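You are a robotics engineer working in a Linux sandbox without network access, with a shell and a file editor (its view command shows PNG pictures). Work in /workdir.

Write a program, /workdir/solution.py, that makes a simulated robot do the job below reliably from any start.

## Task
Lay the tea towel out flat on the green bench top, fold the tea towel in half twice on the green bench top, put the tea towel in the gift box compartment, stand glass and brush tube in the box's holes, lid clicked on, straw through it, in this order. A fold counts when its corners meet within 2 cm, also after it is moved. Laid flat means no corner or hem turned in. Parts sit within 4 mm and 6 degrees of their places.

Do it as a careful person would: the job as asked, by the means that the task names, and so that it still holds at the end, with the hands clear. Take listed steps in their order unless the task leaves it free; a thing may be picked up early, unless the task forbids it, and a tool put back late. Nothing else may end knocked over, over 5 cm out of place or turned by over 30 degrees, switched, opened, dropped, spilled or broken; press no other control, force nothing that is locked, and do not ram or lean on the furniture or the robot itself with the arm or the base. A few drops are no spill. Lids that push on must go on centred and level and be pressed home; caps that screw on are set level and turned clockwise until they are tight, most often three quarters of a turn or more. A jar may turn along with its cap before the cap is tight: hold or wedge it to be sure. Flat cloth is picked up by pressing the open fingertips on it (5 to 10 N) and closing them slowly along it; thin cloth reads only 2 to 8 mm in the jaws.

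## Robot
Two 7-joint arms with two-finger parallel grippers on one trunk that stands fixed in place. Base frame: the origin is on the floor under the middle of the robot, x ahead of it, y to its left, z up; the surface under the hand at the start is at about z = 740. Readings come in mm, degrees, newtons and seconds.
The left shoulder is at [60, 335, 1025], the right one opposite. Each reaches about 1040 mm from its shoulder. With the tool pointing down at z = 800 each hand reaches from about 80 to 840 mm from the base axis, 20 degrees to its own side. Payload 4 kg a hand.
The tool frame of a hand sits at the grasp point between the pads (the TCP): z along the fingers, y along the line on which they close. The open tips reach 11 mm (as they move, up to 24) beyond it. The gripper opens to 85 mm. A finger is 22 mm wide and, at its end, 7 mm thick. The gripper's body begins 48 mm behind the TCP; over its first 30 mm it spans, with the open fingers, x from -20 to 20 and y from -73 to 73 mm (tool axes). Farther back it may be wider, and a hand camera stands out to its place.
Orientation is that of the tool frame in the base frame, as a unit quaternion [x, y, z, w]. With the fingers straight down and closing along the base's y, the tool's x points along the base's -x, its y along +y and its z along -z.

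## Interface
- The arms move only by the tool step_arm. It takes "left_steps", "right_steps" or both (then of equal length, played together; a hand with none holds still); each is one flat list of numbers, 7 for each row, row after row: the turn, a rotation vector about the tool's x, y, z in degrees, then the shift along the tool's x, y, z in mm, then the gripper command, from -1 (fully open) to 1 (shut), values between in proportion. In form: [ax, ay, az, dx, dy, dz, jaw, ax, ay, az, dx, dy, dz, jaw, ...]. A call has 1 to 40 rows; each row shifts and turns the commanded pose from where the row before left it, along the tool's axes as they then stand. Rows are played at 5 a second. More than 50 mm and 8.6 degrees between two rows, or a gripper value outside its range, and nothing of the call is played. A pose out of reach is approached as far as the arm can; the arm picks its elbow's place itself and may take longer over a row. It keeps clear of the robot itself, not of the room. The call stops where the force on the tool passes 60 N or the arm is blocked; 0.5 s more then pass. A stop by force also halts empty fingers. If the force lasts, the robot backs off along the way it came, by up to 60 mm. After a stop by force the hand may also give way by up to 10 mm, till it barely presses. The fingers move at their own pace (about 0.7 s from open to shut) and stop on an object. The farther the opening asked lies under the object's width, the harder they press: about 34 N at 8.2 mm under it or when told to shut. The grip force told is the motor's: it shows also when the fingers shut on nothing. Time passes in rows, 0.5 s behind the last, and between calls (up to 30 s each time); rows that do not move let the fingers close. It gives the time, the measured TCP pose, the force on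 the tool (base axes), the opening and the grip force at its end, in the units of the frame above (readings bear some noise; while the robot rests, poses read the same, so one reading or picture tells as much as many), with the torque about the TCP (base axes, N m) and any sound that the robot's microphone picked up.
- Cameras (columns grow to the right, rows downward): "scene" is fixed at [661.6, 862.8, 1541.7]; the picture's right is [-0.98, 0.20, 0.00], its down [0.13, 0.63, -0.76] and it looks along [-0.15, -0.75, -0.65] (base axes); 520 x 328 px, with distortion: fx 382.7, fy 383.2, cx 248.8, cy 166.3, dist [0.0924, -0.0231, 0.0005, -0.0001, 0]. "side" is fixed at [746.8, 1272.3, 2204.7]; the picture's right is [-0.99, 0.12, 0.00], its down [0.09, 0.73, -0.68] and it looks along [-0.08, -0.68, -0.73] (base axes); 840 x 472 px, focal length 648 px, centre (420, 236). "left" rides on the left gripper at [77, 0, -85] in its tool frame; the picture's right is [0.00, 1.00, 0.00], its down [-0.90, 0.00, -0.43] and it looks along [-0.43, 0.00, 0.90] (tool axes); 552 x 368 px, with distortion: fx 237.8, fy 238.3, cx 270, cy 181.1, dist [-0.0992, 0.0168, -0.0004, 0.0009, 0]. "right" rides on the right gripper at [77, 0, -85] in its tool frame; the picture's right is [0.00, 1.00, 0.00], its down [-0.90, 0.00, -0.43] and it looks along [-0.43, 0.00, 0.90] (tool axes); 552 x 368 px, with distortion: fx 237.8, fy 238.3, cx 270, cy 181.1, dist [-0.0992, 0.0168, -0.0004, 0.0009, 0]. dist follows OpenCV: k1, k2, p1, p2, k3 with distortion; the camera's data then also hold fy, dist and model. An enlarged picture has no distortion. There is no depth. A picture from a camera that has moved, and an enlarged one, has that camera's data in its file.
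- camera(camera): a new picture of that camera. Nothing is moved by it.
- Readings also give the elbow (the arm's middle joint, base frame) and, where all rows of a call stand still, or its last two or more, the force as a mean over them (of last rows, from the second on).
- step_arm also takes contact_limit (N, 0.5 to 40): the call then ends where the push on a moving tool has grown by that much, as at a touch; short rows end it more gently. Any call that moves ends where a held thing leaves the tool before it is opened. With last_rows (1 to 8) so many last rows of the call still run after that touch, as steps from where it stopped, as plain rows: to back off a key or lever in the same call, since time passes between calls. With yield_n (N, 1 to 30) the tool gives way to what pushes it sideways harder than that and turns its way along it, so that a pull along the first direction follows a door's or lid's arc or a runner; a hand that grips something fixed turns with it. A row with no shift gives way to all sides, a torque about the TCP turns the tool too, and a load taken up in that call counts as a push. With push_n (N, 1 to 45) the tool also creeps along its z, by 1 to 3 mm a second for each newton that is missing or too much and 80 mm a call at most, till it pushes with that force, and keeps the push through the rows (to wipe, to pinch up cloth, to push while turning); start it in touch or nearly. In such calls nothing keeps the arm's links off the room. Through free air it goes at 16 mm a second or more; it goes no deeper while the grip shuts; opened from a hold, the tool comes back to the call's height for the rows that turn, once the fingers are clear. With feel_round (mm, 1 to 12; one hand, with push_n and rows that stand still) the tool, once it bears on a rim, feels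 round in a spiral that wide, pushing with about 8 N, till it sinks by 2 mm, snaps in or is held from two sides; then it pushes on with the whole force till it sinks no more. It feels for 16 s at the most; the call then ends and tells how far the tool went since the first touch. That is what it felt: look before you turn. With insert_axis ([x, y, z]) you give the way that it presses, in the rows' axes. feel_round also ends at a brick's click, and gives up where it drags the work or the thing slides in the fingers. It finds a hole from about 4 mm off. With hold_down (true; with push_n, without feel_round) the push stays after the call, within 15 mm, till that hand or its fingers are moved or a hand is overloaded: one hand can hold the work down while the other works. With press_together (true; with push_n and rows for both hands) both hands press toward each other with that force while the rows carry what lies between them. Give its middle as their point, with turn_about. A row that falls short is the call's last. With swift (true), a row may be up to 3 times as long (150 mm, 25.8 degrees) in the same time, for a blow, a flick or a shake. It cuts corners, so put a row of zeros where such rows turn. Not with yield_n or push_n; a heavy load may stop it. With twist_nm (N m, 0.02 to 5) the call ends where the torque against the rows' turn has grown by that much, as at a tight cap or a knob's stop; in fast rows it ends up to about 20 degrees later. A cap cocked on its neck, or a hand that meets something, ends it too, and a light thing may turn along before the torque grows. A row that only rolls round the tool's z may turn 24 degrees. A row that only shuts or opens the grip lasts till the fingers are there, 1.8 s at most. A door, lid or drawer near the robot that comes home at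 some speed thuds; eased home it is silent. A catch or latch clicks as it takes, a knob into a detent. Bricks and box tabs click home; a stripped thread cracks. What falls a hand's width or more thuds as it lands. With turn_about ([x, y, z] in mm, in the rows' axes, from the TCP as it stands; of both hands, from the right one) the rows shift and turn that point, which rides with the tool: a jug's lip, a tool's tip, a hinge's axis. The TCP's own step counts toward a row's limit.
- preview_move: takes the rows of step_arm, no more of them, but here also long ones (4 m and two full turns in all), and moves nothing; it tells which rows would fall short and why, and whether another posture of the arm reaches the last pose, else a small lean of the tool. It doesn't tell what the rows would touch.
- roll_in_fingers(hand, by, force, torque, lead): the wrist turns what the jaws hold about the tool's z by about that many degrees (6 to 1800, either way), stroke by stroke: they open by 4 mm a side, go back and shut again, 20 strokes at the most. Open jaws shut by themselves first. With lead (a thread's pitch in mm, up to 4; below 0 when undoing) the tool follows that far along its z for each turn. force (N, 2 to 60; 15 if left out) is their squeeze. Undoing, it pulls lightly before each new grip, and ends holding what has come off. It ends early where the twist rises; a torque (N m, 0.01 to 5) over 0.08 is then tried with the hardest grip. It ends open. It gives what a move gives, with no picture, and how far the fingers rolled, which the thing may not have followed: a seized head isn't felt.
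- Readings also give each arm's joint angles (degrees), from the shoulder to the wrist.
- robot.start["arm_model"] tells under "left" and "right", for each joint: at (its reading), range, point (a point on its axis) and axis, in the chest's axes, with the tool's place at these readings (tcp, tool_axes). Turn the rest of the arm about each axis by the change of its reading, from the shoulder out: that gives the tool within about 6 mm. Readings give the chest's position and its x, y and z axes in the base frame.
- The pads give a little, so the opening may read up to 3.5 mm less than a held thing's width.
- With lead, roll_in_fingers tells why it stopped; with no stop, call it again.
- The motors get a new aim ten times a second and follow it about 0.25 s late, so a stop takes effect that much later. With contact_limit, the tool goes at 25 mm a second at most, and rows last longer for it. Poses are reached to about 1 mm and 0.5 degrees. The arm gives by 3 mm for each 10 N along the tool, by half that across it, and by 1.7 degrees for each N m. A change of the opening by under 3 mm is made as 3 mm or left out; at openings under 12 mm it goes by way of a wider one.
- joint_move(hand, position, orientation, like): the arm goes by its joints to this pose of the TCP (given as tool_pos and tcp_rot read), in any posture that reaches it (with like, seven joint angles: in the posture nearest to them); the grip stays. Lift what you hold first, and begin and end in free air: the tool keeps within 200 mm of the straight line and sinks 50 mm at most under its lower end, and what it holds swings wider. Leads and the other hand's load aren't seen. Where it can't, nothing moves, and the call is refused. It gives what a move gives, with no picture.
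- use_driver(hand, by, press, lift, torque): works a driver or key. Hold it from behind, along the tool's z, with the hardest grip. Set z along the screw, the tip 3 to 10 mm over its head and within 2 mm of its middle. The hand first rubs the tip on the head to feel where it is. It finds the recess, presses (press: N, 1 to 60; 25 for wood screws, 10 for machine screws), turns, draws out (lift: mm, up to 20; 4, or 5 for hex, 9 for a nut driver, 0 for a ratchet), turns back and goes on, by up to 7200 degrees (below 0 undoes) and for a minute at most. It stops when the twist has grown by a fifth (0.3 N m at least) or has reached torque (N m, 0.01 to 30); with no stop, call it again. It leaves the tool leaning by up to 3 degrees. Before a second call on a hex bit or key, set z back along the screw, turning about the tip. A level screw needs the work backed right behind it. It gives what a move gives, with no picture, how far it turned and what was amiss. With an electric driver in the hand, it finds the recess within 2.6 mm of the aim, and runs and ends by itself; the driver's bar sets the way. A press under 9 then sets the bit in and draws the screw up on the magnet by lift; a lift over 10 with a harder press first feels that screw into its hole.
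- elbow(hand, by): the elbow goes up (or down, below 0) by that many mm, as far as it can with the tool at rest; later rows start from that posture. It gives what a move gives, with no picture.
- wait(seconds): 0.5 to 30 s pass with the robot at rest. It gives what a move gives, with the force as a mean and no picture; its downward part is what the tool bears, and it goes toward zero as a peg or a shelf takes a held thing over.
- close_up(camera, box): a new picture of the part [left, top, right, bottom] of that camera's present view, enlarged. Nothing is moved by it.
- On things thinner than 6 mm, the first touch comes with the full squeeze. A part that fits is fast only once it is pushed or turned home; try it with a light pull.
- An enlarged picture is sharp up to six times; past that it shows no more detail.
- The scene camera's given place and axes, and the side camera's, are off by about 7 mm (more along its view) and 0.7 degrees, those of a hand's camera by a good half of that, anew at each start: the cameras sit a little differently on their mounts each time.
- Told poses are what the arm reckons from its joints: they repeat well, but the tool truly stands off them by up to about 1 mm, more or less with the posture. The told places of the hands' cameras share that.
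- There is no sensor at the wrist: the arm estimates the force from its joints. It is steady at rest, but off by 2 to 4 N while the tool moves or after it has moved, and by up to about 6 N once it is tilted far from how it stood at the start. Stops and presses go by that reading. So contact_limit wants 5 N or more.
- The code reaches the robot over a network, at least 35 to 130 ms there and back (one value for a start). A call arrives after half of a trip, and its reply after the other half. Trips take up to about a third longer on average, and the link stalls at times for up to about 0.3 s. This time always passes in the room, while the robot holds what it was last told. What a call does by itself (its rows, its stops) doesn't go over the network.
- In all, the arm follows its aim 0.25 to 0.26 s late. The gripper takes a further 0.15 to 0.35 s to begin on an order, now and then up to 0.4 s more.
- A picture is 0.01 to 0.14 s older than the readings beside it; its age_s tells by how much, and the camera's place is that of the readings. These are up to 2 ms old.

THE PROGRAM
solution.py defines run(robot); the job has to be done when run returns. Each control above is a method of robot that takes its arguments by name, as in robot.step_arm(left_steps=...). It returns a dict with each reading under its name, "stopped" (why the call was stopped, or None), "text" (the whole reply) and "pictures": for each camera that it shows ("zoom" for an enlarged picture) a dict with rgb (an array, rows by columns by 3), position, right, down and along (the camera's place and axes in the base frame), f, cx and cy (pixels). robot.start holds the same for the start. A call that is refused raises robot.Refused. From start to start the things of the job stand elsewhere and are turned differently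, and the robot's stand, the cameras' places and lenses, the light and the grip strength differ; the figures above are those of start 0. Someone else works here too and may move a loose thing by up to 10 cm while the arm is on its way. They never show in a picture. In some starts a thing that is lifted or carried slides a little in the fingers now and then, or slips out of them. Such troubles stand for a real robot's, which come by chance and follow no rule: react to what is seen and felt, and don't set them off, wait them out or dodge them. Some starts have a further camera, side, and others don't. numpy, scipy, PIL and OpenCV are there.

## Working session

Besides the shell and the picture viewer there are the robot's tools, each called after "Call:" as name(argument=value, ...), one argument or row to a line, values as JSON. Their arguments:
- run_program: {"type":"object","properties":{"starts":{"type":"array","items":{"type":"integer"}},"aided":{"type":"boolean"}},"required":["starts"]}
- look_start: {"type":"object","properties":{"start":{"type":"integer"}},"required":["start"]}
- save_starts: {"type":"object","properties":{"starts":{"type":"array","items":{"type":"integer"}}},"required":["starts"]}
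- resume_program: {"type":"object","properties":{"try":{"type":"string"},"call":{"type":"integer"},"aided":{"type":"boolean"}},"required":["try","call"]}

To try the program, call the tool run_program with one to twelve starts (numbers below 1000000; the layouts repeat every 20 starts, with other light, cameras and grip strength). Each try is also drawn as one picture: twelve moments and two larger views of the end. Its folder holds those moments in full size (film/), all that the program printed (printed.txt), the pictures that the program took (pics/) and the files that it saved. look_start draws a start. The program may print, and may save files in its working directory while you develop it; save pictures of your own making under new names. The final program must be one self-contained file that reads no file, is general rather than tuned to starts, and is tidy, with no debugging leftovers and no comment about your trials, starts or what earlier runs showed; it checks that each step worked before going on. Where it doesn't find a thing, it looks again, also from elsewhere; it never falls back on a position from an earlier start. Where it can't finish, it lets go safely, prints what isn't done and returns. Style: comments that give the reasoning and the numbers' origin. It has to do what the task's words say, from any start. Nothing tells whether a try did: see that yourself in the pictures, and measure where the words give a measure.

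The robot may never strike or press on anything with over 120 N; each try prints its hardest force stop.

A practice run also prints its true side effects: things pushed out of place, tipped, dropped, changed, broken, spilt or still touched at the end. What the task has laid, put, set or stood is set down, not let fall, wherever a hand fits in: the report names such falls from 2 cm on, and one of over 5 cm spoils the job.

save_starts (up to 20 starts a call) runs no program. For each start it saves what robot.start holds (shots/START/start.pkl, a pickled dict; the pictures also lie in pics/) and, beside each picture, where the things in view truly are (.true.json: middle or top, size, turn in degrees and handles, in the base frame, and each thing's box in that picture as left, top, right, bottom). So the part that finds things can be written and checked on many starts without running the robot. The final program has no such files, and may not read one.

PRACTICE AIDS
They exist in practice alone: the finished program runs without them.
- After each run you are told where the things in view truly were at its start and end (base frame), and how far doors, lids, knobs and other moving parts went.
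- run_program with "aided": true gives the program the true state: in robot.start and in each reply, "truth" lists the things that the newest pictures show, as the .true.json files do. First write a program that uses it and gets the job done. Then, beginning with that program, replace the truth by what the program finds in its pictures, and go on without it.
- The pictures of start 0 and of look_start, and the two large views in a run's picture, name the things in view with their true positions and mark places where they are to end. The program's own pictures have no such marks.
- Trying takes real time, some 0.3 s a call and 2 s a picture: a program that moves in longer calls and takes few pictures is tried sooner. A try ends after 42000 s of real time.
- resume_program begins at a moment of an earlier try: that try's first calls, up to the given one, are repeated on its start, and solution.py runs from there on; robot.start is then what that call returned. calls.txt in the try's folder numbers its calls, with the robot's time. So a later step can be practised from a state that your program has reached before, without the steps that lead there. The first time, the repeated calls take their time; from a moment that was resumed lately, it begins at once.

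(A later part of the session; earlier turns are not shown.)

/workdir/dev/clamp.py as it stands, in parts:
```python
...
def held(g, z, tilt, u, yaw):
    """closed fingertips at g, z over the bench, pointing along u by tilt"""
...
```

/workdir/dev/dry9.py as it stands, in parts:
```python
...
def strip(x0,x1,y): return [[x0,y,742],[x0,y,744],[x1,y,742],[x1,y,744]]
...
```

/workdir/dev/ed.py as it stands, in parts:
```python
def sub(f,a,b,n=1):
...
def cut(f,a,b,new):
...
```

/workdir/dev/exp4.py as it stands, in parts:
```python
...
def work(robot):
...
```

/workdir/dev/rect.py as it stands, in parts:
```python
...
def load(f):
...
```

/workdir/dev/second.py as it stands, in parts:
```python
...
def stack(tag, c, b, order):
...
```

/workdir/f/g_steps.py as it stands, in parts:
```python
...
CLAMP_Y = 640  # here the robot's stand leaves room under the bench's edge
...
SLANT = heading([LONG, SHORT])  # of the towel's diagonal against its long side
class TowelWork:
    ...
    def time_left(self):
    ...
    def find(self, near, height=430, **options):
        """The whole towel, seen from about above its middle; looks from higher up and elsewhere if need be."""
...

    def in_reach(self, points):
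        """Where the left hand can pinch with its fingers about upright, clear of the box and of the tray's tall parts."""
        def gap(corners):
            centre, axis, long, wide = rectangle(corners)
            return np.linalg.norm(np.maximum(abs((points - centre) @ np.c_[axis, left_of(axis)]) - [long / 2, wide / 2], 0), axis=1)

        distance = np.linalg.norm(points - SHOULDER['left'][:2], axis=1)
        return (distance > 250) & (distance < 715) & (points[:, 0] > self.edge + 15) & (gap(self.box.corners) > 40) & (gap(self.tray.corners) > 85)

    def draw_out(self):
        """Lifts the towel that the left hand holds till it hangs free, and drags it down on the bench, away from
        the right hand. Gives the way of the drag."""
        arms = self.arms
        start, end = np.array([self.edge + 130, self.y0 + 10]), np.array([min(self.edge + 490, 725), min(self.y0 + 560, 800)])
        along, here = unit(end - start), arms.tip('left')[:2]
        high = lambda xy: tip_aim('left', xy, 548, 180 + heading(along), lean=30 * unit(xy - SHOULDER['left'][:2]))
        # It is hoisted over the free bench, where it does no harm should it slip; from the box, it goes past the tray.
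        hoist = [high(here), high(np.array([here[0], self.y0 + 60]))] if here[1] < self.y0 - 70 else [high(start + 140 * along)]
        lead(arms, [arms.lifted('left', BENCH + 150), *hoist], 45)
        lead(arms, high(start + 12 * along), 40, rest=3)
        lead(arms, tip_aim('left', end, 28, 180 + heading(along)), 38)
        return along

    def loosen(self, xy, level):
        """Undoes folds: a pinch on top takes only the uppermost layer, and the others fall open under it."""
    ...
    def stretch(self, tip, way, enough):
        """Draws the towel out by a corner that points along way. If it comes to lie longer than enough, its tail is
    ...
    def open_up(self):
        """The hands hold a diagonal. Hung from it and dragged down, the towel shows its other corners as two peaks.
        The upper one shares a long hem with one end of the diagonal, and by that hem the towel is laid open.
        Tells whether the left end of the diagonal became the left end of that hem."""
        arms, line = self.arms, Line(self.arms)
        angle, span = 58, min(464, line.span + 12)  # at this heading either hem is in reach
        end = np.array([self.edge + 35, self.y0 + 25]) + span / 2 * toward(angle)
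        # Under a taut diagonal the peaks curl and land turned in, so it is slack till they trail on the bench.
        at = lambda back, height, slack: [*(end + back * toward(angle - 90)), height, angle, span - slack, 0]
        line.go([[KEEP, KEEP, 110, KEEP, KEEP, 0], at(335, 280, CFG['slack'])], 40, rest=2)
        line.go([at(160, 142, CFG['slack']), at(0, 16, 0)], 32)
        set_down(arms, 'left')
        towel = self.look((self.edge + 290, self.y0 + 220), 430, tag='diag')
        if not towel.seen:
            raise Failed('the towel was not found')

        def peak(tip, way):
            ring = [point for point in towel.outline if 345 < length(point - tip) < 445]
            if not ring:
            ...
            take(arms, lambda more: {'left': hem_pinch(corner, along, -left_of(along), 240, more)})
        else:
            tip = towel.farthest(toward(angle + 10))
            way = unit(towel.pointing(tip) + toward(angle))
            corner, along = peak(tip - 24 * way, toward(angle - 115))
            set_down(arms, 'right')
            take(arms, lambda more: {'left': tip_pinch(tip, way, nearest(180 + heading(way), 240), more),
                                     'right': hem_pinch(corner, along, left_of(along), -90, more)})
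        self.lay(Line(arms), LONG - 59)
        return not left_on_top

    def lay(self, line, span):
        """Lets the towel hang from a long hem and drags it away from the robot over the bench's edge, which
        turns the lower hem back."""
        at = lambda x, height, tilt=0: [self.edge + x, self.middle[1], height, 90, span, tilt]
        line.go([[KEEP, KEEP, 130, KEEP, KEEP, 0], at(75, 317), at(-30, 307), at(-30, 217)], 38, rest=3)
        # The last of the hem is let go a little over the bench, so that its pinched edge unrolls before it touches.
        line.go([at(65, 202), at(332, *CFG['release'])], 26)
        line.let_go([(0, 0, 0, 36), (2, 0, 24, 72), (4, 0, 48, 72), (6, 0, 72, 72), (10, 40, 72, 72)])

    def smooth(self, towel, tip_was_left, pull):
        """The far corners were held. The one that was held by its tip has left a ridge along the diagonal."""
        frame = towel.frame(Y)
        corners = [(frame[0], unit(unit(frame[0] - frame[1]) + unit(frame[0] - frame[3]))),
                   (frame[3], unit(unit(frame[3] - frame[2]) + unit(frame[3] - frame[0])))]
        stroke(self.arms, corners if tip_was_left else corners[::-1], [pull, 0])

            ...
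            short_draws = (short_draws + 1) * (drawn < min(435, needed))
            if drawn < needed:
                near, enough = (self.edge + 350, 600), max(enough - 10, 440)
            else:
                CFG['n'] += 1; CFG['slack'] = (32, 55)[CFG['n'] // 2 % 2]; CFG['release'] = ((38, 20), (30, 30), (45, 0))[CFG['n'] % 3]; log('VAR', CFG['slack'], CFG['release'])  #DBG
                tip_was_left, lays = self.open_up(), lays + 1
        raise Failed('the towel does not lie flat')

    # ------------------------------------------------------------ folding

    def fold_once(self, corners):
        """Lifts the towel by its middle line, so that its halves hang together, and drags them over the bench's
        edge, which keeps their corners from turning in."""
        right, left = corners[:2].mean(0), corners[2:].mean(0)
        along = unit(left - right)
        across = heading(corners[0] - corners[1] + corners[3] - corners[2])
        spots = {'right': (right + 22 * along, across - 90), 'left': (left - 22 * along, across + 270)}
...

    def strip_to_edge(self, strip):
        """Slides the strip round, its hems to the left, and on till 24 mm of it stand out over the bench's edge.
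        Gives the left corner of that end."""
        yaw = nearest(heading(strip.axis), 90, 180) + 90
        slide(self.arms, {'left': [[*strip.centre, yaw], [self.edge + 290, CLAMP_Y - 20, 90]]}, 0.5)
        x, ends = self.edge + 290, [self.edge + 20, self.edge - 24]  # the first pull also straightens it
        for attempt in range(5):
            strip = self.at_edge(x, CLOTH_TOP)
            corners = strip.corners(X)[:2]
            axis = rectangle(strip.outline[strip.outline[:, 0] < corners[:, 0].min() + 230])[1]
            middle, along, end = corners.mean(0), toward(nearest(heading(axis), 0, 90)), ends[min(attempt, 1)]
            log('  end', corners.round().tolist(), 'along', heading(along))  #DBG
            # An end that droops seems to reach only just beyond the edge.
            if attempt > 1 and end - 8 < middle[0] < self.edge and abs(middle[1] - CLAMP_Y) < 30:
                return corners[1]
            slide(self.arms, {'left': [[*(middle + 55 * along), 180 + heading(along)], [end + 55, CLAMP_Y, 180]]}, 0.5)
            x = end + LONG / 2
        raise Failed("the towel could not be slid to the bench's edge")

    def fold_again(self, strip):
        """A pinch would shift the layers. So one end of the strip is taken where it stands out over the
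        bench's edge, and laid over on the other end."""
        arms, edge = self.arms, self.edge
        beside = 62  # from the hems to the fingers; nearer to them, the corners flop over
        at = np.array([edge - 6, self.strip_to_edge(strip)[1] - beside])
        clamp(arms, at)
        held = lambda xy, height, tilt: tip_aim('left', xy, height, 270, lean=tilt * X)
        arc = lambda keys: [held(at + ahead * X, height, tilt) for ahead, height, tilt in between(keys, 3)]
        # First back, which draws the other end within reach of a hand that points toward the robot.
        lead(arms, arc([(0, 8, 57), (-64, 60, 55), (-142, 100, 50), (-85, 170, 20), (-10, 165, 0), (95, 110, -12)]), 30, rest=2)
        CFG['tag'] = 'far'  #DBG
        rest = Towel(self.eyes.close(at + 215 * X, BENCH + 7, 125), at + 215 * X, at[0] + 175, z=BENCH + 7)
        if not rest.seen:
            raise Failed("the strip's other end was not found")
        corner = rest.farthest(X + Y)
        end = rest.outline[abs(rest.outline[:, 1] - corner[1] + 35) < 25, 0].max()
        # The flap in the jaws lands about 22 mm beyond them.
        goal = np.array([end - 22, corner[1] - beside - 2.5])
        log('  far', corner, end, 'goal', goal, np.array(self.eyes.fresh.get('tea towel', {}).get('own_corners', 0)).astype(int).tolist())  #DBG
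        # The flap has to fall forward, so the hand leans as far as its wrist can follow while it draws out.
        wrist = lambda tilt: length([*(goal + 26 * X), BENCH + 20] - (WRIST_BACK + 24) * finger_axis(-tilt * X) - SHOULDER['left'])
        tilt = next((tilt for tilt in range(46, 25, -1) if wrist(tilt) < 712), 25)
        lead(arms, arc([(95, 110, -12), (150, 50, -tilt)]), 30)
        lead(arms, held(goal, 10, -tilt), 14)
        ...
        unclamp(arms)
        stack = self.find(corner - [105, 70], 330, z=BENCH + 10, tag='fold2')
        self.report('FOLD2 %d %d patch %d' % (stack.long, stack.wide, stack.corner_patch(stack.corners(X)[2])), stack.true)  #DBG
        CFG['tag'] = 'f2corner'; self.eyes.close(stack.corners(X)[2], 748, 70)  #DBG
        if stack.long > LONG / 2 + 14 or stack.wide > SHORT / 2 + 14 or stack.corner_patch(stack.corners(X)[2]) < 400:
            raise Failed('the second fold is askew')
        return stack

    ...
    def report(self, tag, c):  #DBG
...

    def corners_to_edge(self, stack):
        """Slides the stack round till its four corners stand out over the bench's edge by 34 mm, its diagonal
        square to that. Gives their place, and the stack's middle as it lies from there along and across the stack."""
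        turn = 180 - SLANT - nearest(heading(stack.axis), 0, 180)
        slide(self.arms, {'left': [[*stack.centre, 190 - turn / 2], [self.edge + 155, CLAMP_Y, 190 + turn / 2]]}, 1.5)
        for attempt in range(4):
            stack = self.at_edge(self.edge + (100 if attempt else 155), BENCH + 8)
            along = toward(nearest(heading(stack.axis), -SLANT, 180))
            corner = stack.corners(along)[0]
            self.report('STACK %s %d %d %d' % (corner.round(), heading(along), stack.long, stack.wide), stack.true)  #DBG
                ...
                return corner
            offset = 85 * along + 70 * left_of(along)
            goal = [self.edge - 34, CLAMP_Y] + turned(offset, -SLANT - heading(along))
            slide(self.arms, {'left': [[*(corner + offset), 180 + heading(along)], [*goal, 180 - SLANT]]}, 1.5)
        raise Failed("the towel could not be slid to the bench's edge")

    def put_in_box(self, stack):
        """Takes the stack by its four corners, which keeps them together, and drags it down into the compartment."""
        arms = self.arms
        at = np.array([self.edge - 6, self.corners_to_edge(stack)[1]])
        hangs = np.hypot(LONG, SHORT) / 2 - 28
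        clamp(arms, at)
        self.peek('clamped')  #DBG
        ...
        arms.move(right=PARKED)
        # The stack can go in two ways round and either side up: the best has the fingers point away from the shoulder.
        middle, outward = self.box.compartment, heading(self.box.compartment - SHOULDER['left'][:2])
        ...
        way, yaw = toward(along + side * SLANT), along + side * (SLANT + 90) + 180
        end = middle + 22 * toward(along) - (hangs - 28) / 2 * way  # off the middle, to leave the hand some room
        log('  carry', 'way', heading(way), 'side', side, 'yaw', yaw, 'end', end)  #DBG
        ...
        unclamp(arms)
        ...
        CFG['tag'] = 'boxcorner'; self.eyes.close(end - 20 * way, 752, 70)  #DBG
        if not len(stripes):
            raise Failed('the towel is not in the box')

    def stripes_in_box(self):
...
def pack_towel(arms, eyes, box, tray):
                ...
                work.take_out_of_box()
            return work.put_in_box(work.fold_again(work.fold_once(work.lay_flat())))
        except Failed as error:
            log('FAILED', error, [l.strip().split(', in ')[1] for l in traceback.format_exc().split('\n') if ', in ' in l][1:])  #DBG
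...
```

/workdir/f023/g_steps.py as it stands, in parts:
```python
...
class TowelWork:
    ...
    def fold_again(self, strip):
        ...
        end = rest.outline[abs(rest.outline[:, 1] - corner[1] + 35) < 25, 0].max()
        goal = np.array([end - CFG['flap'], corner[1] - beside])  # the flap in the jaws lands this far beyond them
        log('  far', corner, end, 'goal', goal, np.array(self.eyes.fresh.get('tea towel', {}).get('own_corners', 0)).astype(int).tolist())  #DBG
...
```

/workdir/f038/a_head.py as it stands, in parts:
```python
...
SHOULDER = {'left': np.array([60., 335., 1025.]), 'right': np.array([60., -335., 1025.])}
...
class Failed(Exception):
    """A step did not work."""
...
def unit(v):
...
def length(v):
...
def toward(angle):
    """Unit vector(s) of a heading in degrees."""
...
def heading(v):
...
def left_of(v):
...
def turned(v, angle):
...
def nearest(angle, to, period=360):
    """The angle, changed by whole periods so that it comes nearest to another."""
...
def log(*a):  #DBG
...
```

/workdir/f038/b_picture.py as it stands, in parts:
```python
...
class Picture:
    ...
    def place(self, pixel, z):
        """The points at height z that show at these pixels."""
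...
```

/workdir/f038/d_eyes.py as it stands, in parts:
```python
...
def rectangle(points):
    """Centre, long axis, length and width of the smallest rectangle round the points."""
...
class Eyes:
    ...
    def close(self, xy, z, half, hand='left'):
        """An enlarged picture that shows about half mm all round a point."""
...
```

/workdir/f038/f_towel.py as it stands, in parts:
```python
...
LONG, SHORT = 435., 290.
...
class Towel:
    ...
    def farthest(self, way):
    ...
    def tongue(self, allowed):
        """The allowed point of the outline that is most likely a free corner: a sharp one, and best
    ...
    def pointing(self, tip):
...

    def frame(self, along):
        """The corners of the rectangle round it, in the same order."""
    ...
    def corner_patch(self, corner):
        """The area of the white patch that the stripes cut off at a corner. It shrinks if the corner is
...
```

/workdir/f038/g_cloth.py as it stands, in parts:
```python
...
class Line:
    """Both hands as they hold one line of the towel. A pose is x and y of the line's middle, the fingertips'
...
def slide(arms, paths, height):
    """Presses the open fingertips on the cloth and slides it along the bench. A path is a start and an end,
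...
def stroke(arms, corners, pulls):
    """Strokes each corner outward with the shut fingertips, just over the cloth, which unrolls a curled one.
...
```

```bash
cd /workdir; for k in 503 507; do grep -E '^edge' runs/038_start$k/log.txt; grep -n -B6 -A3 -E '^FAILED' runs/038_start$k/log.txt | grep -vE '     true' | cut -c1-230 | head -40; done; for d in runs/038_start*; do echo $d $(grep '^edge' $d/log.txt) $(grep '^LONG' $d/log.txt | awk '$2>440' | sed 's/LONG//; s/\.[0-9]//g; s/, /,/' | head -6); done
```

```text
edge 226.0 y0 303.2
55-  PINCH left OK [608.4, 338.6] yaw 134 W 58 lean [0.2, -0.2] F 3.4 w 3.0
56-LOOK 22 tail t 255.2 real 2120 ['', 0.23, [516.0, 530.0], 43, 285, 149]
58-LONG 473 [375.3, 472.1]
59-  TEXT right hand out of reach, approached as far as the arm can: row 6 (row 6: the arm would meet the other arm; short by 39.0 mm and 5.0 degrees)
60-  SHORT [('right', array([392.9, 457.2, 844.4]), array([ 391.,  483.,  815., -136.,   28.,   27.,   58.]), [64.1, 70.4, -30.9, 38.5, 57.6, 49.8, -49.3])]
61:FAILED the arm does not reach its aim ['lay_flat', 'stretch', 'take', 'pinch', 'hover', 'move']
62-  TEXT right hand out of reach, approached as far as the arm can: row 1 (row 1: the arm would meet the other arm; short by 35.0 mm and 0.0 degrees)
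63-  SHORT [('right', array([393.6, 457.2, 844.8]), array([ 480., -335., 1100., -180.,    0.,    0.,   58.]), [64.1, 70.4, -30.9, 38.6, 57.6, 49.7, -49.3])]
64-  HOME right [-2.1, 14.5, -1.4, 79.6, 0.3, 85.7, 0.8]
--
142-THIRD [513.0, 307.0] 408 [1.0, 7.0]
143-  STOP stopped in row 10 (right hand): the held thing left the tool; the commanded pose is now the measured one
144-  PINCH left OK [502.1, 714.6] yaw 243 W 58 lean [0.0, 0.0] F 3.3 w 3.0
145-  PINCH right MISS [492.4, 329.5] yaw -88 W 52 lean [-2.4, 15.3] F 5.0 w 0.0
146-  PINCH right MISS [488.4, 329.4] yaw -88 W 60 lean [-2.4, 13.9] F 4.8 w 0.4
147-  PINCH right MISS [484.4, 329.2] yaw -88 W 68 lean [-2.2, 13.0] F 4.3 w 0.0
148:FAILED the towel could not be pinched ['lay_flat', 'open_up', 'take']
149-  HOME right [-2.6, 14.9, -2.3, 79.1, 0.5, 86.2, 0.4]
150-  HOME left [-2.8, 14.8, -2.8, 79.3, 0.8, 85.9, 0.0]
151-survey box [601.5, 102.5] 102.9 tray [281.0, -60.0] -90.0 true [[602.0, 103.0, 103.0], [291.0, -62.0, -90.0]]
--
189-  PINCH left OK [511.9, 719.1] yaw 241 W 58 lean [0.0, 0.2] F 3.8 w 1.5
190-  PINCH right OK [467.5, 335.3] yaw -94 W 52 lean [-1.3, 12.3] F 5.3 w 3.7
191-LOOK 55 state t 796.6 real 7711 ['whole', 0.94, [444.0, 477.0], 98, 449, 296]
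193-STATE 0.9 patches [27, 562, 63, 256] sides [273, 411, 285, 405] skew -67 z [13, 1, 22, 10] at [-7.0, -41.0]
194-STROKE 0
195:FAILED the towel does not lie flat ['lay_flat']
196-  HOME left [-0.7, 14.7, 0.2, 79.3, 0.0, 86.1, 0.8]
197-  HOME right [-1.5, 14.6, -0.8, 79.6, 0.1, 85.8, 0.7]
198-LOST Traceback (most recent call last):
edge 226.0 y0 192.8
43-LONG 507 [338.4, 415.0]
44-  TEXT right hand out of reach, approached as far as the arm can: row 6 (row 6: the arm would meet the other arm; short by 17.0 mm and 1.0 degrees)
45-  SHORT [('right', array([366.9, 416.9, 828.7]), array([ 360.,  426.,  816., -135.,   16.,   16.,   58.]), [61.2, 73.8, -47.2, 32.8, 60.7, 66.0, -43.5])]
46-  TEXT right hand out of reach, approached as far as the arm can: row 1 (row 1: the arm would meet the other arm; short by 20.0 mm and 1.0 degrees)
47-  SHORT [('right', array([367.4, 416.8, 829. ]), array([ 360.,  426.,  770., -135.,   15.,   15.,   58.]), [61.2, 73.7, -47.2, 32.8, 60.7, 66.0, -43.5])]
48:FAILED the arm does not reach its aim ['lay_flat', 'stretch', 'take', 'pinch', 'move']
49-  HOME right [-1.1, 14.8, -0.4, 79.1, 0.3, 86.3, 0.5]
50-  HOME left [0.0, 14.8, 1.1, 79.4, -0.2, 86.1, 0.9]
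51-survey box [587.7, -69.5] -81.6 tray [297.0, -52.7] -91.3 true [[587.0, -70.0, -82.0], [300.0, -51.0, -91.0]]
--
103-LOOK 36 diag t 439.5 real 4156 ['', 0.52, [477.0, 377.0], 59, 455, 226]
105-SLANT -0.3
106-THIRD [607.5, 388.2] 389 [-21.5, -11.2]
107-  PINCH left OK [578.0, 395.9] yaw 207 W 52 lean [-0.6, 1.7] F 8.0 w 8.1
108-  STOP stopped in row 8 (left hand): the held thing left the tool; the commanded pose is now the measured one
109:FAILED the towel slipped out of the fingers ['lay_flat', 'open_up', 'lay', 'go']
110-  HOME left [0.7, 14.6, 2.0, 79.4, -0.4, 86.1, 1.2]
111-  HOME right [-1.2, 14.9, -0.4, 79.1, 0.0, 86.3, 1.0]
112-survey box [587.6, -69.2] -81.5 tray [296.7, -53.0] -91.1 true [[587.0, -70.0, -82.0], [300.0, -51.0, -91.0]]
--
187-STATE 0.2 patches [0, 0, 2, 0] sides [136, 246, 75, 231] skew -2 z [6, 1, 1, 1] at [235.0, 303.0]
188-START tongue False
189-  PINCH left OK [620.3, 619.5] yaw 362 W 58 lean [0.3, 0.1] F 3.7 w 3.3
190-LOOK 58 tail t 827.2 real 8210 ['', 0.19, [584.0, 455.0], 139, 181, 165]
192-LONG 430 [595.6, 337.8]
193:FAILED the towel does not lie flat ['lay_flat']
194-  HOME left [-0.9, 14.8, -0.1, 79.1, 0.1, 86.1, 0.4]
195-  HOME right [-1.1, 14.7, -0.4, 79.4, 0.2, 85.9, 0.8]
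196-LOST Traceback (most recent call last):
runs/038_start500 edge 224.5 y0 190 450 [513,346] 451 [464,375] 468 [522,324] 466 [571,306] 493 [448,335] 484 [430,359]
runs/038_start501 edge 224.5 y0 190 460 [472,359] 498 [351,410] 476 [435,363] 491 [398,375] 494 [445,337] 488 [402,375]
runs/038_start503 edge 226.0 y0 303.2 498 [400,414] 489 [432,402] 473 [375,472] 449 [389,491] 491 [421,408] 474 [490,382]
runs/038_start506 edge 227.0 y0 297.1 491 [427,404] 471 [398,453] 495 [403,417] 452 [459,429] 495 [393,425] 507 [404,402]
runs/038_start507 edge 226.0 y0 192.8 460 [388,429] 507 [338,415] 496 [516,298] 509 [426,331] 498 [341,424] 509 [388,359]
runs/038_start509 edge 225.0 y0 249.2 498 [428,394] 505 [473,356] 509 [380,418] 510 [440,370] 504 [385,417] 500 [414,400]
runs/038_start510 edge 224.0 y0 190 458 [477,358] 503 [386,367] 500 [360,394] 477 [490,327] 456 [594,310] 482 [389,392]
runs/038_start511 edge 225.0 y0 293.3 448 [491,412] 472 [429,424] 467 [569,357] 477 [505,372] 477 [414,428] 483 [429,410]
runs/038_start512 edge 224.0 y0 228.9 480 [431,400] 473 [459,388] 503 [379,412] 478 [405,424] 497 [426,383] 496 [436,376]
runs/038_start513 edge 225.0 y0 287.2 496 [336,480] 515 [305,490] 485 [362,467] 487 [490,367] 479 [443,404] 457 [389,480]
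runs/038_start514 edge 225.5 y0 250.3 456 [517,388] 450 [469,424] 449 [520,395] 488 [438,396] 451 [485,412] 454 [416,458]
runs/038_start516 edge 224.0 y0 306.4 445 [482,419] 479 [400,437] 487 [363,462] 481 [360,473] 495 [426,398] 468 [412,440]
```

```bash
cd /workdir; cat > /tmp/bm.py <<'E'
import glob,pickle,numpy as np,sys
for k in (509,511,514):
    last=None
    for f in sorted(glob.glob(f'runs/038_start{k}/s*.pkl')):
        d=pickle.load(open(f,'rb')); t=d['truth'].get('gift box')
        if t:
            c=np.array(t['centre'][:2])
            if last is None or np.linalg.norm(c-last[0])>1.5: print(k,f[-16:],c,'prev seen',last and last[1])
            last=(c,f[-16:])
E
python3 /tmp/bm.py; cat > /tmp/be.py <<'E'
import json,glob,numpy as np
for L in range(20):
    T={}
    for f in glob.glob(f'/workdir/shots/{L}/pics/*.true.json'):
        j=json.load(open(f)); j=j if isinstance(j,list) else j.get('things',j.get('truth'))
        for t in j: T[t['name']]=t
    b=T['green bench top']; 
    print(L,b['top'],b.get('size'),'tray',np.round(T['narrow parts tray']['centre'][:2]),'box',np.round(T['gift box']['centre'][:2]))
E
python3 /tmp/be.py
```

```text
509 9/s01_survey.pkl [549.  41.] prev seen None
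509 09/s45_state.pkl [552.  27.] prev seen 09/s44_state.pkl
511 1/s01_survey.pkl [609.  45.] prev seen None
511 11/s20_state.pkl [614.  36.] prev seen 11/s19_state.pkl
514 4/s01_survey.pkl [580.   7.] prev seen None
514 14/s20_state.pkl [583.   3.] prev seen 14/s19_state.pkl
0 [630.0, 230.0, 740.0] [1250.0, 800.0] tray [297. -46.] box [531. -40.]
1 [630.0, 230.0, 740.0] [1250.0, 800.0] tray [313. -49.] box [588. -17.]
2 [630.0, 280.0, 740.0] [1250.0, 800.0] tray [304.  17.] box [623.  77.]
3 [630.0, 230.0, 740.0] [1250.0, 800.0] tray [291. -62.] box [609.  68.]
4 [680.0, 280.0, 740.0] [1250.0, 800.0] tray [366. -64.] box [641.  29.]
5 [630.0, 280.0, 740.0] [1250.0, 800.0] tray [305. -52.] box [576.   6.]
6 [630.0, 280.0, 740.0] [1250.0, 800.0] tray [302. -43.] box [565.  40.]
7 [630.0, 230.0, 740.0] [1250.0, 800.0] tray [300. -52.] box [582. -35.]
8 [630.0, 230.0, 740.0] [1250.0, 800.0] tray [317. -77.] box [674.  14.]
9 [630.0, 230.0, 740.0] [1250.0, 800.0] tray [ 324. -114.] box [549.  41.]
10 [630.0, 230.0, 740.0] [1250.0, 800.0] tray [303. -51.] box [ 539. -145.]
11 [630.0, 230.0, 740.0] [1250.0, 800.0] tray [300. -96.] box [609.  45.]
12 [630.0, 230.0, 740.0] [1250.0, 800.0] tray [297. -91.] box [557. -10.]
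13 [630.0, 280.0, 740.0] [1250.0, 800.0] tray [314.   7.] box [575.  54.]
14 [630.0, 230.0, 740.0] [1250.0, 800.0] tray [308. -62.] box [580.   7.]
15 [630.0, 230.0, 740.0] [1250.0, 800.0] tray [339. -82.] box [588.  94.]
16 [630.0, 230.0, 740.0] [1250.0, 800.0] tray [298. -84.] box [549.  87.]
17 [630.0, 230.0, 740.0] [1250.0, 800.0] tray [305. -79.] box [567.  -2.]
18 [630.0, 230.0, 740.0] [1250.0, 800.0] tray [301. -44.] box [568. -12.]
19 [630.0, 330.0, 740.0] [1250.0, 800.0] tray [304.  26.] box [576.  83.]
```

```bash
cd /workdir; diff <(grep -n 'goal = np.array' f029/g_steps.py) <(grep -n 'goal = np.array' f/g_steps.py); cat > /tmp/e.py <<'E'
exec(open('/workdir/dev/ed.py').read())
f='/workdir/f/g_steps.py'
cut(f,'    def in_reach(self, points):','    def draw_out(self):','''    def in_reach(self, points):
        """Where the left hand can pinch with its fingers about upright, clear of the box and of the tray's tall parts."""
        distance = np.linalg.norm(points - SHOULDER['left'][:2], axis=1)
        return ((distance > 250) & (distance < 715) & (points[:, 0] > self.edge + 15)
                & (gap(points, self.box.corners) > 40) & (gap(points, self.tray.corners) > 85))

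''')
sub(f,"at(335, 280, CFG['slack'])","at(335, 280, 45)")
sub(f,"at(160, 142, CFG['slack'])","at(160, 142, 45)")
sub(f,"        self.lay(Line(arms), LONG - 59)\n","        # Smoothing will then draw it toward the corner that is held by the hem, so it is given room on that side.\n        self.lay(Line(arms), self.middle[1] + (0 if left_on_top else 45))\n")
sub(f,"def lay(self, line, span):","def lay(self, line, y):")
sub(f,"[self.edge + x, self.middle[1], height, 90, span, tilt]","[self.edge + x, y, height, 90, LONG - 59, tilt]  # held inside its corners")
sub(f,"at(332, *CFG['release'])","at(332, 38, 20)")
cut(f,'    def smooth(self, towel','    # ------------------------------------------------------------ folding','''    def smooth(self, towel, tip_was_left):
        """Strokes out the far corners, which were held. The one held by its tip may have left a ridge along
        the diagonal, which a pull at the other one draws out. Tells whether the box left room for that."""
        frame = towel.frame(Y)
        corners = [(frame[i], unit(unit(frame[i] - frame[j]) + unit(frame[i] - frame[3 - i]))) for i, j in ((0, 1), (3, 2))]
        sides, skew = towel.measures()
        pull = 22 * (abs(skew) > 10 or min(sides[[1, 3]]) < LONG - 15)
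        log('STROKE', pull)  #DBG
        if min(gap((corner + 42 * out)[None], self.box.corners)[0] for corner, out in corners) < 25:
            log('  NO ROOM')  #DBG
            return False
        stroke(self.arms, corners if tip_was_left else corners[::-1], [pull, 0])
        return True

    def is_flat(self, towel, skew_limit=20):
        """A flat corner shows a patch of 400 to 600 square mm; a hem that is turned in takes 20 mm off a side."""
        sides, skew = towel.measures()
        return (towel.area > 0.97 * LONG * SHORT and min(map(towel.corner_patch, towel.corners(Y))) > 340
                and min(sides[[0, 2]]) > SHORT - 12 and min(sides[[1, 3]]) > LONG - 18 and abs(skew) < skew_limit)

    def lay_flat(self):
        """Looks and takes the step that the towel's state asks for, until it lies flat. Gives its corners:
        right far, right near, left near, left far."""
        near, enough = (self.edge + 210, 450), 468  # its diagonal lies about 490 long from the fingers, a long hem 410
        strokes, short_draws, tip_was_left, same_diagonal = 0, 0, False, False
        while self.time_left():
            towel = self.find(near, tag='state')
            share, corners = towel.area / (LONG * SHORT), towel.corners(Y)
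            true = [int(towel.true[np.argmin(np.linalg.norm(towel.true[:, :2] - q, axis=1)), 2] - 740) for q in corners] if towel.true is not None else []  #DBG
            log('STATE', round(float(share), 2), 'patches', [int(towel.corner_patch(q)) for q in corners], 'sides', towel.measures()[0].astype(int).tolist(), 'skew', round(towel.measures()[1]), 'z', true, 'at', (towel.centre - self.middle).round().tolist())  #DBG
            lies_open = share > 0.85 and abs(towel.axis[1]) > 0.85 and length(towel.centre - self.middle) < 170
            if lies_open and strokes and self.is_flat(towel):
                return corners
            if lies_open and share > 0.9 and strokes < 2 + self.is_flat(towel, 28) and self.smooth(towel, tip_was_left):
                near, strokes = towel.centre, strokes + 1
                continue
            strokes = 0
            if short_draws > 1 or 0.88 * towel.long * towel.wide < towel.area < 0.6 * LONG * SHORT:
                self.loosen(towel.centre, 2)
                near, short_draws = (self.edge + 350, 620), 0
                continue
            # Begun at one of its right corners, an open towel comes to lie the other way round, so that the corners
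            # which were held hang free. A diagonal gets a second turn only if it has not left the towel skewed.
            same_diagonal = not same_diagonal and abs(towel.measures()[1]) < 13
            tip = corners[int(tip_was_left == same_diagonal)]
            known = lies_open and self.in_reach(tip[None] - 24 * towel.pointing(tip))[0]
            log('START', 'RF RN'.split()[int(tip_was_left == same_diagonal)] if known else 'tongue', lies_open)  #DBG
            if not known:
                tip = towel.tongue(self.in_reach)
            needed = 425 if known else enough
            drawn = self.stretch(tip, towel.pointing(tip), needed)
            short_draws = (short_draws + 1) * (drawn < min(435, needed))
            if drawn < needed:
                near, enough = (self.edge + 350, 600), max(enough - 10, 440)
            else:
                near, tip_was_left = self.middle, self.open_up()
        raise Failed('the towel does not lie flat')

''')
# both chiralities
cut(f,'    def strip_to_edge(self, strip):',"        x, ends = ",'''    def strip_to_edge(self, strip, side):
        """Slides the strip round, its hems to that side, and on till 24 mm of it stand out over the bench's edge.
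        Gives the hems' corner at that end."""
        yaw = nearest(heading(strip.axis), 90, 180) + 90
        slide(self.arms, {'left': [[*strip.centre, yaw], [self.edge + 290, CLAMP_Y - 20, 180 - 90 * side]]}, 0.5)
''')
sub(f,"                return corners[1]\n","                return corners[int(side > 0)]\n")
sub(f,'''    def fold_again(self, strip):
        """A pinch would shift the layers. So one end of the strip is taken where it stands out over the
        bench's edge, and laid over on the other end."""''','''    def fold_again(self, strip, side):
        """A pinch would shift the layers. So one end of the strip is taken where it stands out over the
        bench's edge, and laid over on the other end. The hems come to lie on the left (side 1) or right (-1)."""''')
sub(f,"beside = 62  #","beside = 62 * side  #")
sub(f,"self.strip_to_edge(strip)[1]","self.strip_to_edge(strip, side)[1]")
sub(f,"rest.farthest(X + Y)","rest.farthest(X + side * Y)")
sub(f,"- corner[1] + 35) < 25","- corner[1] + 35 * side) < 25")
sub(f,"corner[1] - beside - 2.5])","corner[1] - beside])")
sub(f,"self.find(corner - [105, 70], 330","self.find(corner - [105, 70 * side], 330")
sub(f,"""        self.report('FOLD2 %d %d patch %d' % (stack.long, stack.wide, stack.corner_patch(stack.corners(X)[2])), stack.true)  #DBG
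        CFG['tag'] = 'f2corner'; self.eyes.close(stack.corners(X)[2], 748, 70)  #DBG
        if stack.long > LONG / 2 + 14 or stack.wide > SHORT / 2 + 14 or stack.corner_patch(stack.corners(X)[2]) < 400:
""","""        patch = stack.corner_patch(stack.farthest(X + side * Y))
        self.report('FOLD2 %d %d patch %d side %d' % (stack.long, stack.wide, patch, side), stack.true)  #DBG
        CFG['tag'] = 'f2corner'; self.eyes.close(stack.farthest(X + side * Y), 748, 70)  #DBG
        if stack.long > LONG / 2 + 14 or stack.wide > SHORT / 2 + 14 or patch < 400:
""")
sub(f,"def corners_to_edge(self, stack):","def corners_to_edge(self, stack, side):")
sub(f,"""square to that. Gives their place, and the stack's middle as it lies from there along and across the stack.\"\"\"""","""square to that. Gives their place.\"\"\"""")
sub(f,"turn = 180 - SLANT - nearest(heading(stack.axis), 0, 180)","slant = -side * SLANT\n        turn = 180 * side + slant - nearest(heading(stack.axis), 0, 180)")
sub(f,"nearest(heading(stack.axis), -SLANT, 180))","nearest(heading(stack.axis), slant, 180))")
sub(f,"corner = stack.corners(along)[0]","corner = stack.corners(along)[int(side < 0)]")
sub(f,"85 * along + 70 * left_of(along)","85 * along + 70 * side * left_of(along)")
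sub(f,"turned(offset, -SLANT - heading(along))","turned(offset, slant - heading(along))")
sub(f,"[*goal, 180 - SLANT]]","[*goal, 180 + slant]]")
sub(f,"    def put_in_box(self, stack):",'''    def way_in(self, side):
        """How a stack with its hems to that side is to lie in the box, same side up: how far its diagonal turns off
        the way from the left shoulder, which it should follow for reach, and the heading of its length."""
        outward = heading(self.box.compartment - SHOULDER['left'][:2])
        along = nearest(heading(self.box.axis) + 90, outward - side * SLANT, 180)
        return abs(along + side * SLANT - outward), along

    def put_in_box(self, stack, side):''')
sub(f,"self.corners_to_edge(stack)[1]","self.corners_to_edge(stack, side)[1]")
cut(f,"        # The stack can go in two ways round","        end = middle + 22","""        middle, along = self.box.compartment, self.way_in(side)[1]
        way, yaw = toward(along + side * SLANT), along + side * SLANT + 270
""")
sub(f,"""        if not len(stripes):
            raise Failed('the towel is not in the box')
""","""        # The stack's stripes span about 220 by 135 mm.
        if not len(stripes) or max(abs(np.subtract(rectangle(stripes)[2:], [220, 135]))) > 22:
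            raise Failed('the towel does not lie folded in the box')
""")
sub(f,"            return work.put_in_box(work.fold_again(work.fold_once(work.lay_flat())))\n","""            strip = work.fold_once(work.lay_flat())
            # Turned over on its way into the box, the stack would have its layers shift by 10 mm; so it is folded to suit.
            side = min((1, -1), key=work.way_in)
            return work.put_in_box(work.fold_again(strip, side), side)
""")
f='/workdir/f/f_towel.py'
sub(f,"    def frame(self, along):",'''    def measures(self):
        """When it lies open with its length along y: its right, near, left and far sides, and by how much
        the diagonal from its far right corner is longer than the other one."""
        corners = self.corners(np.array([0., 1.]))
        return (np.linalg.norm(corners - np.roll(corners, -1, axis=0), axis=1),
                length(corners[0] - corners[2]) - length(corners[1] - corners[3]))

    def frame(self, along):''')
E
python3 /tmp/e.py; cat f/d_eyes.py f/e_scene.py
```

```text
1c1
< 272:        goal = np.array([end - 17, corner[1] - beside - 2.5])
---
> 287:        goal = np.array([end - 22, corner[1] - beside - 2.5])
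# ---------------------------------------------------------------- finding things
# Pictures are balanced so that the bench has this colour; the classes are then told by the ratios
# red/green and blue/green: bench 0.75 and 0.91, insert 1.2 and 0.74, lid 1.42 and 0.68, tray 0.68 and 1.55.

BENCH_COLOUR = np.array([78., 104., 95.])


def ratios(rgb):
    green = np.maximum(rgb[..., 1], 1)
    return rgb[..., 0] / green, rgb[..., 2] / green, green


def is_green(rgb):
    r, b, g = ratios(rgb)
    return (r < 0.86) & (b < 1.15) & (g > 25)


def is_white(rgb):
    r, b, g = ratios(rgb)
    return (abs(r - 1) < 0.12) & (abs(b - 1) < 0.13) & (g > 95)


def is_brown(rgb):
    r, b, g = ratios(rgb)
    return (r > 1.08) & (r < 1.33) & (b < 0.85) & (g > 55)


def is_orange(rgb):
    r, b, g = ratios(rgb)
    return (r > 1.28) & (b < 0.82) & (g > 35)


def is_blue(rgb):
    r, b, g = ratios(rgb)
    return (b > 1.25) & (r < 0.85) & (g > 25)


def is_dark(rgb):
    return np.nan_to_num(rgb.max(-1), nan=255) < 55


def is_dark_line(rgb):
    grey = np.nan_to_num(rgb.mean(-1), nan=80)
    return np.tanh(cv2.morphologyEx(grey, cv2.MORPH_BLACKHAT, np.ones((9, 9))) / 25)


def square(centre, half, step):
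    """A 2D array of points round centre; rows run along -x and columns along -y, as seen from above."""
    span = np.arange(half, -half - 0.01, -step)
    return np.stack(np.meshgrid(span, span, indexing='ij'), -1) + centre


def blobs(mask, grid):
    """The points of each connected patch, the largest first."""
    count, labels, stats, _ = cv2.connectedComponentsWithStats(mask.astype(np.uint8))
    return [grid[labels == i] for i in 1 + np.argsort(-stats[1:, cv2.CC_STAT_AREA])[:8]]


def rectangle(points):
    """Centre, long axis, length and width of the smallest rectangle round the points."""
    centre, (a, b), angle = cv2.minAreaRect(points.astype(np.float32))
    return np.array(centre), toward(angle if a >= b else angle + 90), max(a, b), min(a, b)


# A round feature: its height and radius (as triangulated from the hand cameras), the width of its
# line if it shows as one, its colour class, and the radii between which that class holds and fails.
Round = namedtuple('Round', 'name z radius line colour holds fails')
BIG_HOLE = Round("the glass's hole", 770, 29.5, 0, is_brown, (31, 34), (0, 18))
SMALL_HOLE = Round("the tube's hole", 770, 11.5, 0, is_brown, (13, 20), (0, 10))
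GLASS = Round('the glass', 857, 25.45, 1.8, is_dark_line, (24.6, 26), (20, 23))
TUBE = Round('the brush tube', 857, 10.5, 0, is_white, (0, 9), (13, 18))
LID = Round('the lid', 762, 27.5, 0, is_orange, (8, 25), (30, 35))
STRAW = Round('the straw', 900, 3.15, 0, is_dark, (0, 2.4), (3.4, 6))

Sight = namedtuple('Sight', 'xy z pixels')


def find_round(picture, thing, near, search, z=None, share=0.5):
    """Looks for a round feature within search mm of near, first by its colours and then by its edge.
    Gives its centre at the expected height, and the height that its apparent size tells; or None."""
    z = thing.z if z is None else z
    step = float(np.clip(thing.radius / 8, 0.4, 0.6 if thing.line else 1.5))
    outer = max(thing.holds[1], thing.fails[1])
    grid = square(near, search + outer, step)
    radii = np.linalg.norm(square(0, step * np.ceil(outer / step), step), axis=-1)
    holds, fails = [(radii >= low) & (radii <= high) for low, high in (thing.holds, thing.fails)]
    match = cv2.filter2D(thing.colour(picture.colour(grid, z)).astype(np.float32), -1,
                         holds / holds.sum() - fails / fails.sum(), borderType=cv2.BORDER_CONSTANT)
    match[np.linalg.norm(grid - near, axis=-1) > search] = 0
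    for _ in range(3):
        guess = grid.reshape(-1, 2)[match.argmax()]
        if match.max() < 0.15:
            break
        centre, seen, radius, points = picture.circle(guess, z, thing.radius, min(5, thing.radius * 0.6), thing.line)
        if CFG.get('verbose'): log('    round', thing.name, 'match', round(float(match.max()), 2), guess, centre, 'seen', round(seen, 2), 'r', round(radius, 2))  #DBG
        if seen >= share and abs(radius - thing.radius) < 0.6 + 0.03 * thing.radius:
            above = picture.position[2]
            return Sight(centre, above - (above - z) * thing.radius / radius, picture.pixel(points, z))
        match[np.linalg.norm(grid - guess, axis=-1) < 6] = 0
    return None


class Eyes:
    """The hand cameras, with their mounts and colour balance as learnt."""

    def __init__(self, arms):
        self.arms = arms
        self.mount = {hand: np.zeros(6) for hand in HANDS}
        self.gain = {hand: np.ones(3) for hand in HANDS}
        self.truth = {}  #DBG

    def _picture(self, hand, reply):
        data = next(iter(reply['pictures'].values()))
        rgb = data['rgb'][::3, ::3].astype(float)
        bench = rgb[is_green(rgb * self.gain[hand]) & (rgb[..., 1] > 45)]
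        if len(bench) > rgb[..., 0].size / 10:
            self.gain[hand] = BENCH_COLOUR / np.median(bench, axis=0)
        NSHOT[0] += 1; self.truth.update({t['name']: t for t in reply.get('truth', [])}); self.fresh = {t['name']: t for t in reply.get('truth', [])}  #DBG
        tag = CFG.pop('tag', ''); cv2.imwrite(f's{NSHOT[0]:02d}_{tag}.png', data['rgb'][..., ::-1])  #DBG
        pickle.dump(dict(data={k: v for k, v in data.items() if k != 'rgb'}, mount=self.mount[hand], gain=self.gain[hand], truth=self.fresh, hand=hand, aim=self.arms.aim, t=self.arms.state['time_s']), open(f's{NSHOT[0]:02d}_{tag}.pkl', 'wb'))  #DBG
        return Picture(data, self.mount[hand], self.gain[hand])

    def wide(self, hand='left'):
        return self._picture(hand, self.arms.robot.camera(camera=hand))

    def ahead(self, hand='left'):
        """An enlarged picture of the part of the view that lies clear of the fingers."""
        return self._picture(hand, self.arms.robot.close_up(camera=hand, box=[85, 0, 465, 226]))

    def close(self, xy, z, half, hand='left'):
        """An enlarged picture that shows about half mm all round a point."""
        rotation = self.arms.rotation(hand)
        c, s = toward(CAMERA_TILT)
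        axes = rotation.apply([[0, 1, 0], [-c, 0, -s], [-s, 0, c]])
        x, y, depth = axes @ (np.array([*xy, z]) - self.arms.position(hand) - rotation.apply(CAMERA))
        scale = 238 / max(depth, 30)  # the focal length in pixels, near enough to frame the picture
        size = int(np.clip(half * scale, 46, 183))
        u, v = int(np.clip(276 + x * scale, size, 551 - size)), int(np.clip(184 + y * scale, size, 367 - size))
        return self._picture(hand, self.arms.robot.close_up(camera=hand, box=[u - size, v - size, u + size, v + size]))

    def calibrate(self, hand, tray):
        """A camera sits up to 8 mm off its told place. Three views of the parts in the tray, from
        different sides and heights, agree only with the true mount."""
        things, sights = (LID, TUBE, GLASS), []
        for yaw, height in ((90, 1090), (170, 1120), (250, 1075)):
            self.arms.move(**{hand: view_aim(tray + [20, 0], height, yaw if hand == 'left' else -yaw, tilt=14)})
            CFG['tag'] = 'calib'  #DBG
            picture = self.close(tray, 810, 175, hand)
            bare = {key: value for key, value in picture.data.items() if key != 'rgb'}
            sights += [(k, bare, sight) for k, thing in enumerate(things)
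                       if (sight := find_round(picture, thing, tray, 160))]

        # The mount's roll only turns each picture about the tray, which these views hardly tell; it is left at 0.
        def misses(p):
            return [np.linalg.norm(Picture(bare, np.r_[p[:5], 0]).place(sight.pixels, things[k].z) - p[5 + 2 * k:7 + 2 * k], axis=1)
                    - things[k].radius for k, bare, sight in sights]

        first = {k: sight.xy for k, _, sight in sights}
        while len(sights) >= 6:
            # The priors are the stated spreads (4 mm, 0.4 degrees) against 0.5 mm for an edge point.
            fit = least_squares(lambda p: np.concatenate([p[:3] / 4, p[3:5] / 0.4, *misses(p)]),
                                np.r_[np.zeros(5), np.ravel([first.get(k, tray) for k in range(3)])], loss='soft_l1', f_scale=0.6)
            errors = [np.sqrt(np.mean(miss ** 2)) for miss in misses(fit.x)]
            log('calib', hand, fit.x[:5].round(2).tolist(), len(sights), 'worst', round(max(errors), 2), [(fit.x[5 + 2 * k:7 + 2 * k] - self.truth[n]['centre'][:2]).round(1).tolist() for k, n in enumerate(('dark gift lid', 'green brush tube', 'gift glass')) if n in self.truth])  #DBG
            if max(errors) < 0.8:
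                self.mount[hand] = np.r_[fit.x[:5], 0]
                return True
            del sights[np.argmax(errors)]  # such as one that the picture's border cut
        return False


# ---------------------------------------------------------------- box and tray

# big and small are the holes; axis points from the insert into the compartment.
Box = namedtuple('Box', 'big small axis insert compartment corners')
Tray = namedtuple('Tray', 'centre axis corners')
BOX_RIM = BENCH + 40
PARKED = [400, -430, 1080, -150, 0, 0, 85]  # the right hand, out of the left one's way and view
LOOKOUTS = ((520, 80), (480, -100), (600, 200))


def corners_of(centre, axis, long, wide):
    return np.array([centre + a * long / 2 * axis + b * wide / 2 * left_of(axis) for a in (-1, 1) for b in (-1, 1)])


def box_in(eyes, picture, hand):
    """The box, told by its brown insert (280 x 70) and the two holes in it, 80 mm apart; or None."""
    grid = square(np.array([560., 50.]), 480, 2)
    for points in blobs(is_brown(picture.colour(grid, BIG_HOLE.z)), grid):
        middle, along, long, wide = rectangle(points)
        if not (200 < long < 320 and 45 < wide < 110):
            continue
        CFG['tag'] = 'insert'  #DBG
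        closer = eyes.close(middle, BIG_HOLE.z, 165, hand)
        big = find_round(closer, BIG_HOLE, middle, 130)
        small = big and find_round(closer, SMALL_HOLE, big.xy + 80 * np.sign((middle - big.xy) @ along) * along, 20)
        if small:
            along = unit(small.xy - big.xy)
            insert = small.xy + 15.5 * along
            sides = [picture.colour(square(insert + 100 * sign * left_of(along), 30, 3), BENCH + 10) for sign in (1, -1)]
            axis = left_of(along) * (1 if is_white(sides[0]).mean() > is_white(sides[1]).mean() else -1)
            # The box is 300 x 290; its middle lies 109 mm and the compartment's 145 mm from the holes' line.
            return Box(big.xy, small.xy, axis, insert, insert + 145 * axis, corners_of(insert + 109 * axis, axis, 300, 290))
    return None


def tray_in(picture):
    """The blue tray (280 x 95), its axis pointing away from the lid's end, else to the right; or None."""
    grid = square(np.array([500., 0.]), 400, 2)
    blue = cv2.morphologyEx(is_blue(picture.colour(grid, BENCH + 10)).astype(np.uint8), cv2.MORPH_CLOSE, np.ones((9, 9)))
    for points in blobs(blue, grid):
        centre, axis, long, wide = rectangle(points)
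        if 240 < long < 330 and 75 < wide < 130:
            lid = [is_orange(picture.colour(square(centre + s * 100 * axis, 20, 2), LID.z)).mean() for s in (1, -1)]
            axis = axis * (np.sign(lid[1] - lid[0]) if max(lid) > 0.3 else -np.sign(axis[1]))
            return Tray(centre, axis, corners_of(centre, axis, 280, 95))
    return None


def survey(arms, eyes, hand='left'):
    """Finds box and tray from high above, from further places if need be."""
    box = tray = None
    for place in LOOKOUTS:
        arms.unwind(hand)
        arms.move(**{'right': PARKED, hand: view_aim(place, 1280, 165 if hand == 'left' else -195)})
        CFG['tag'] = 'survey'  #DBG
        picture = eyes.wide(hand)
        box, tray = box or box_in(eyes, picture, hand), tray or tray_in(picture)
        if box and tray:
            log('survey box', box.compartment, heading(box.axis), 'tray', tray.centre, heading(tray.axis), 'true', [(eyes.truth[n].get('top') or eyes.truth[n]['centre'])[:2] + [eyes.truth[n]['yaw']] for n in ('gift box compartment', 'narrow parts tray') if n in eyes.truth])  #DBG
            return box, tray
    raise Failed('the %s was not found' % ('tray' if box else 'gift box'))
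```

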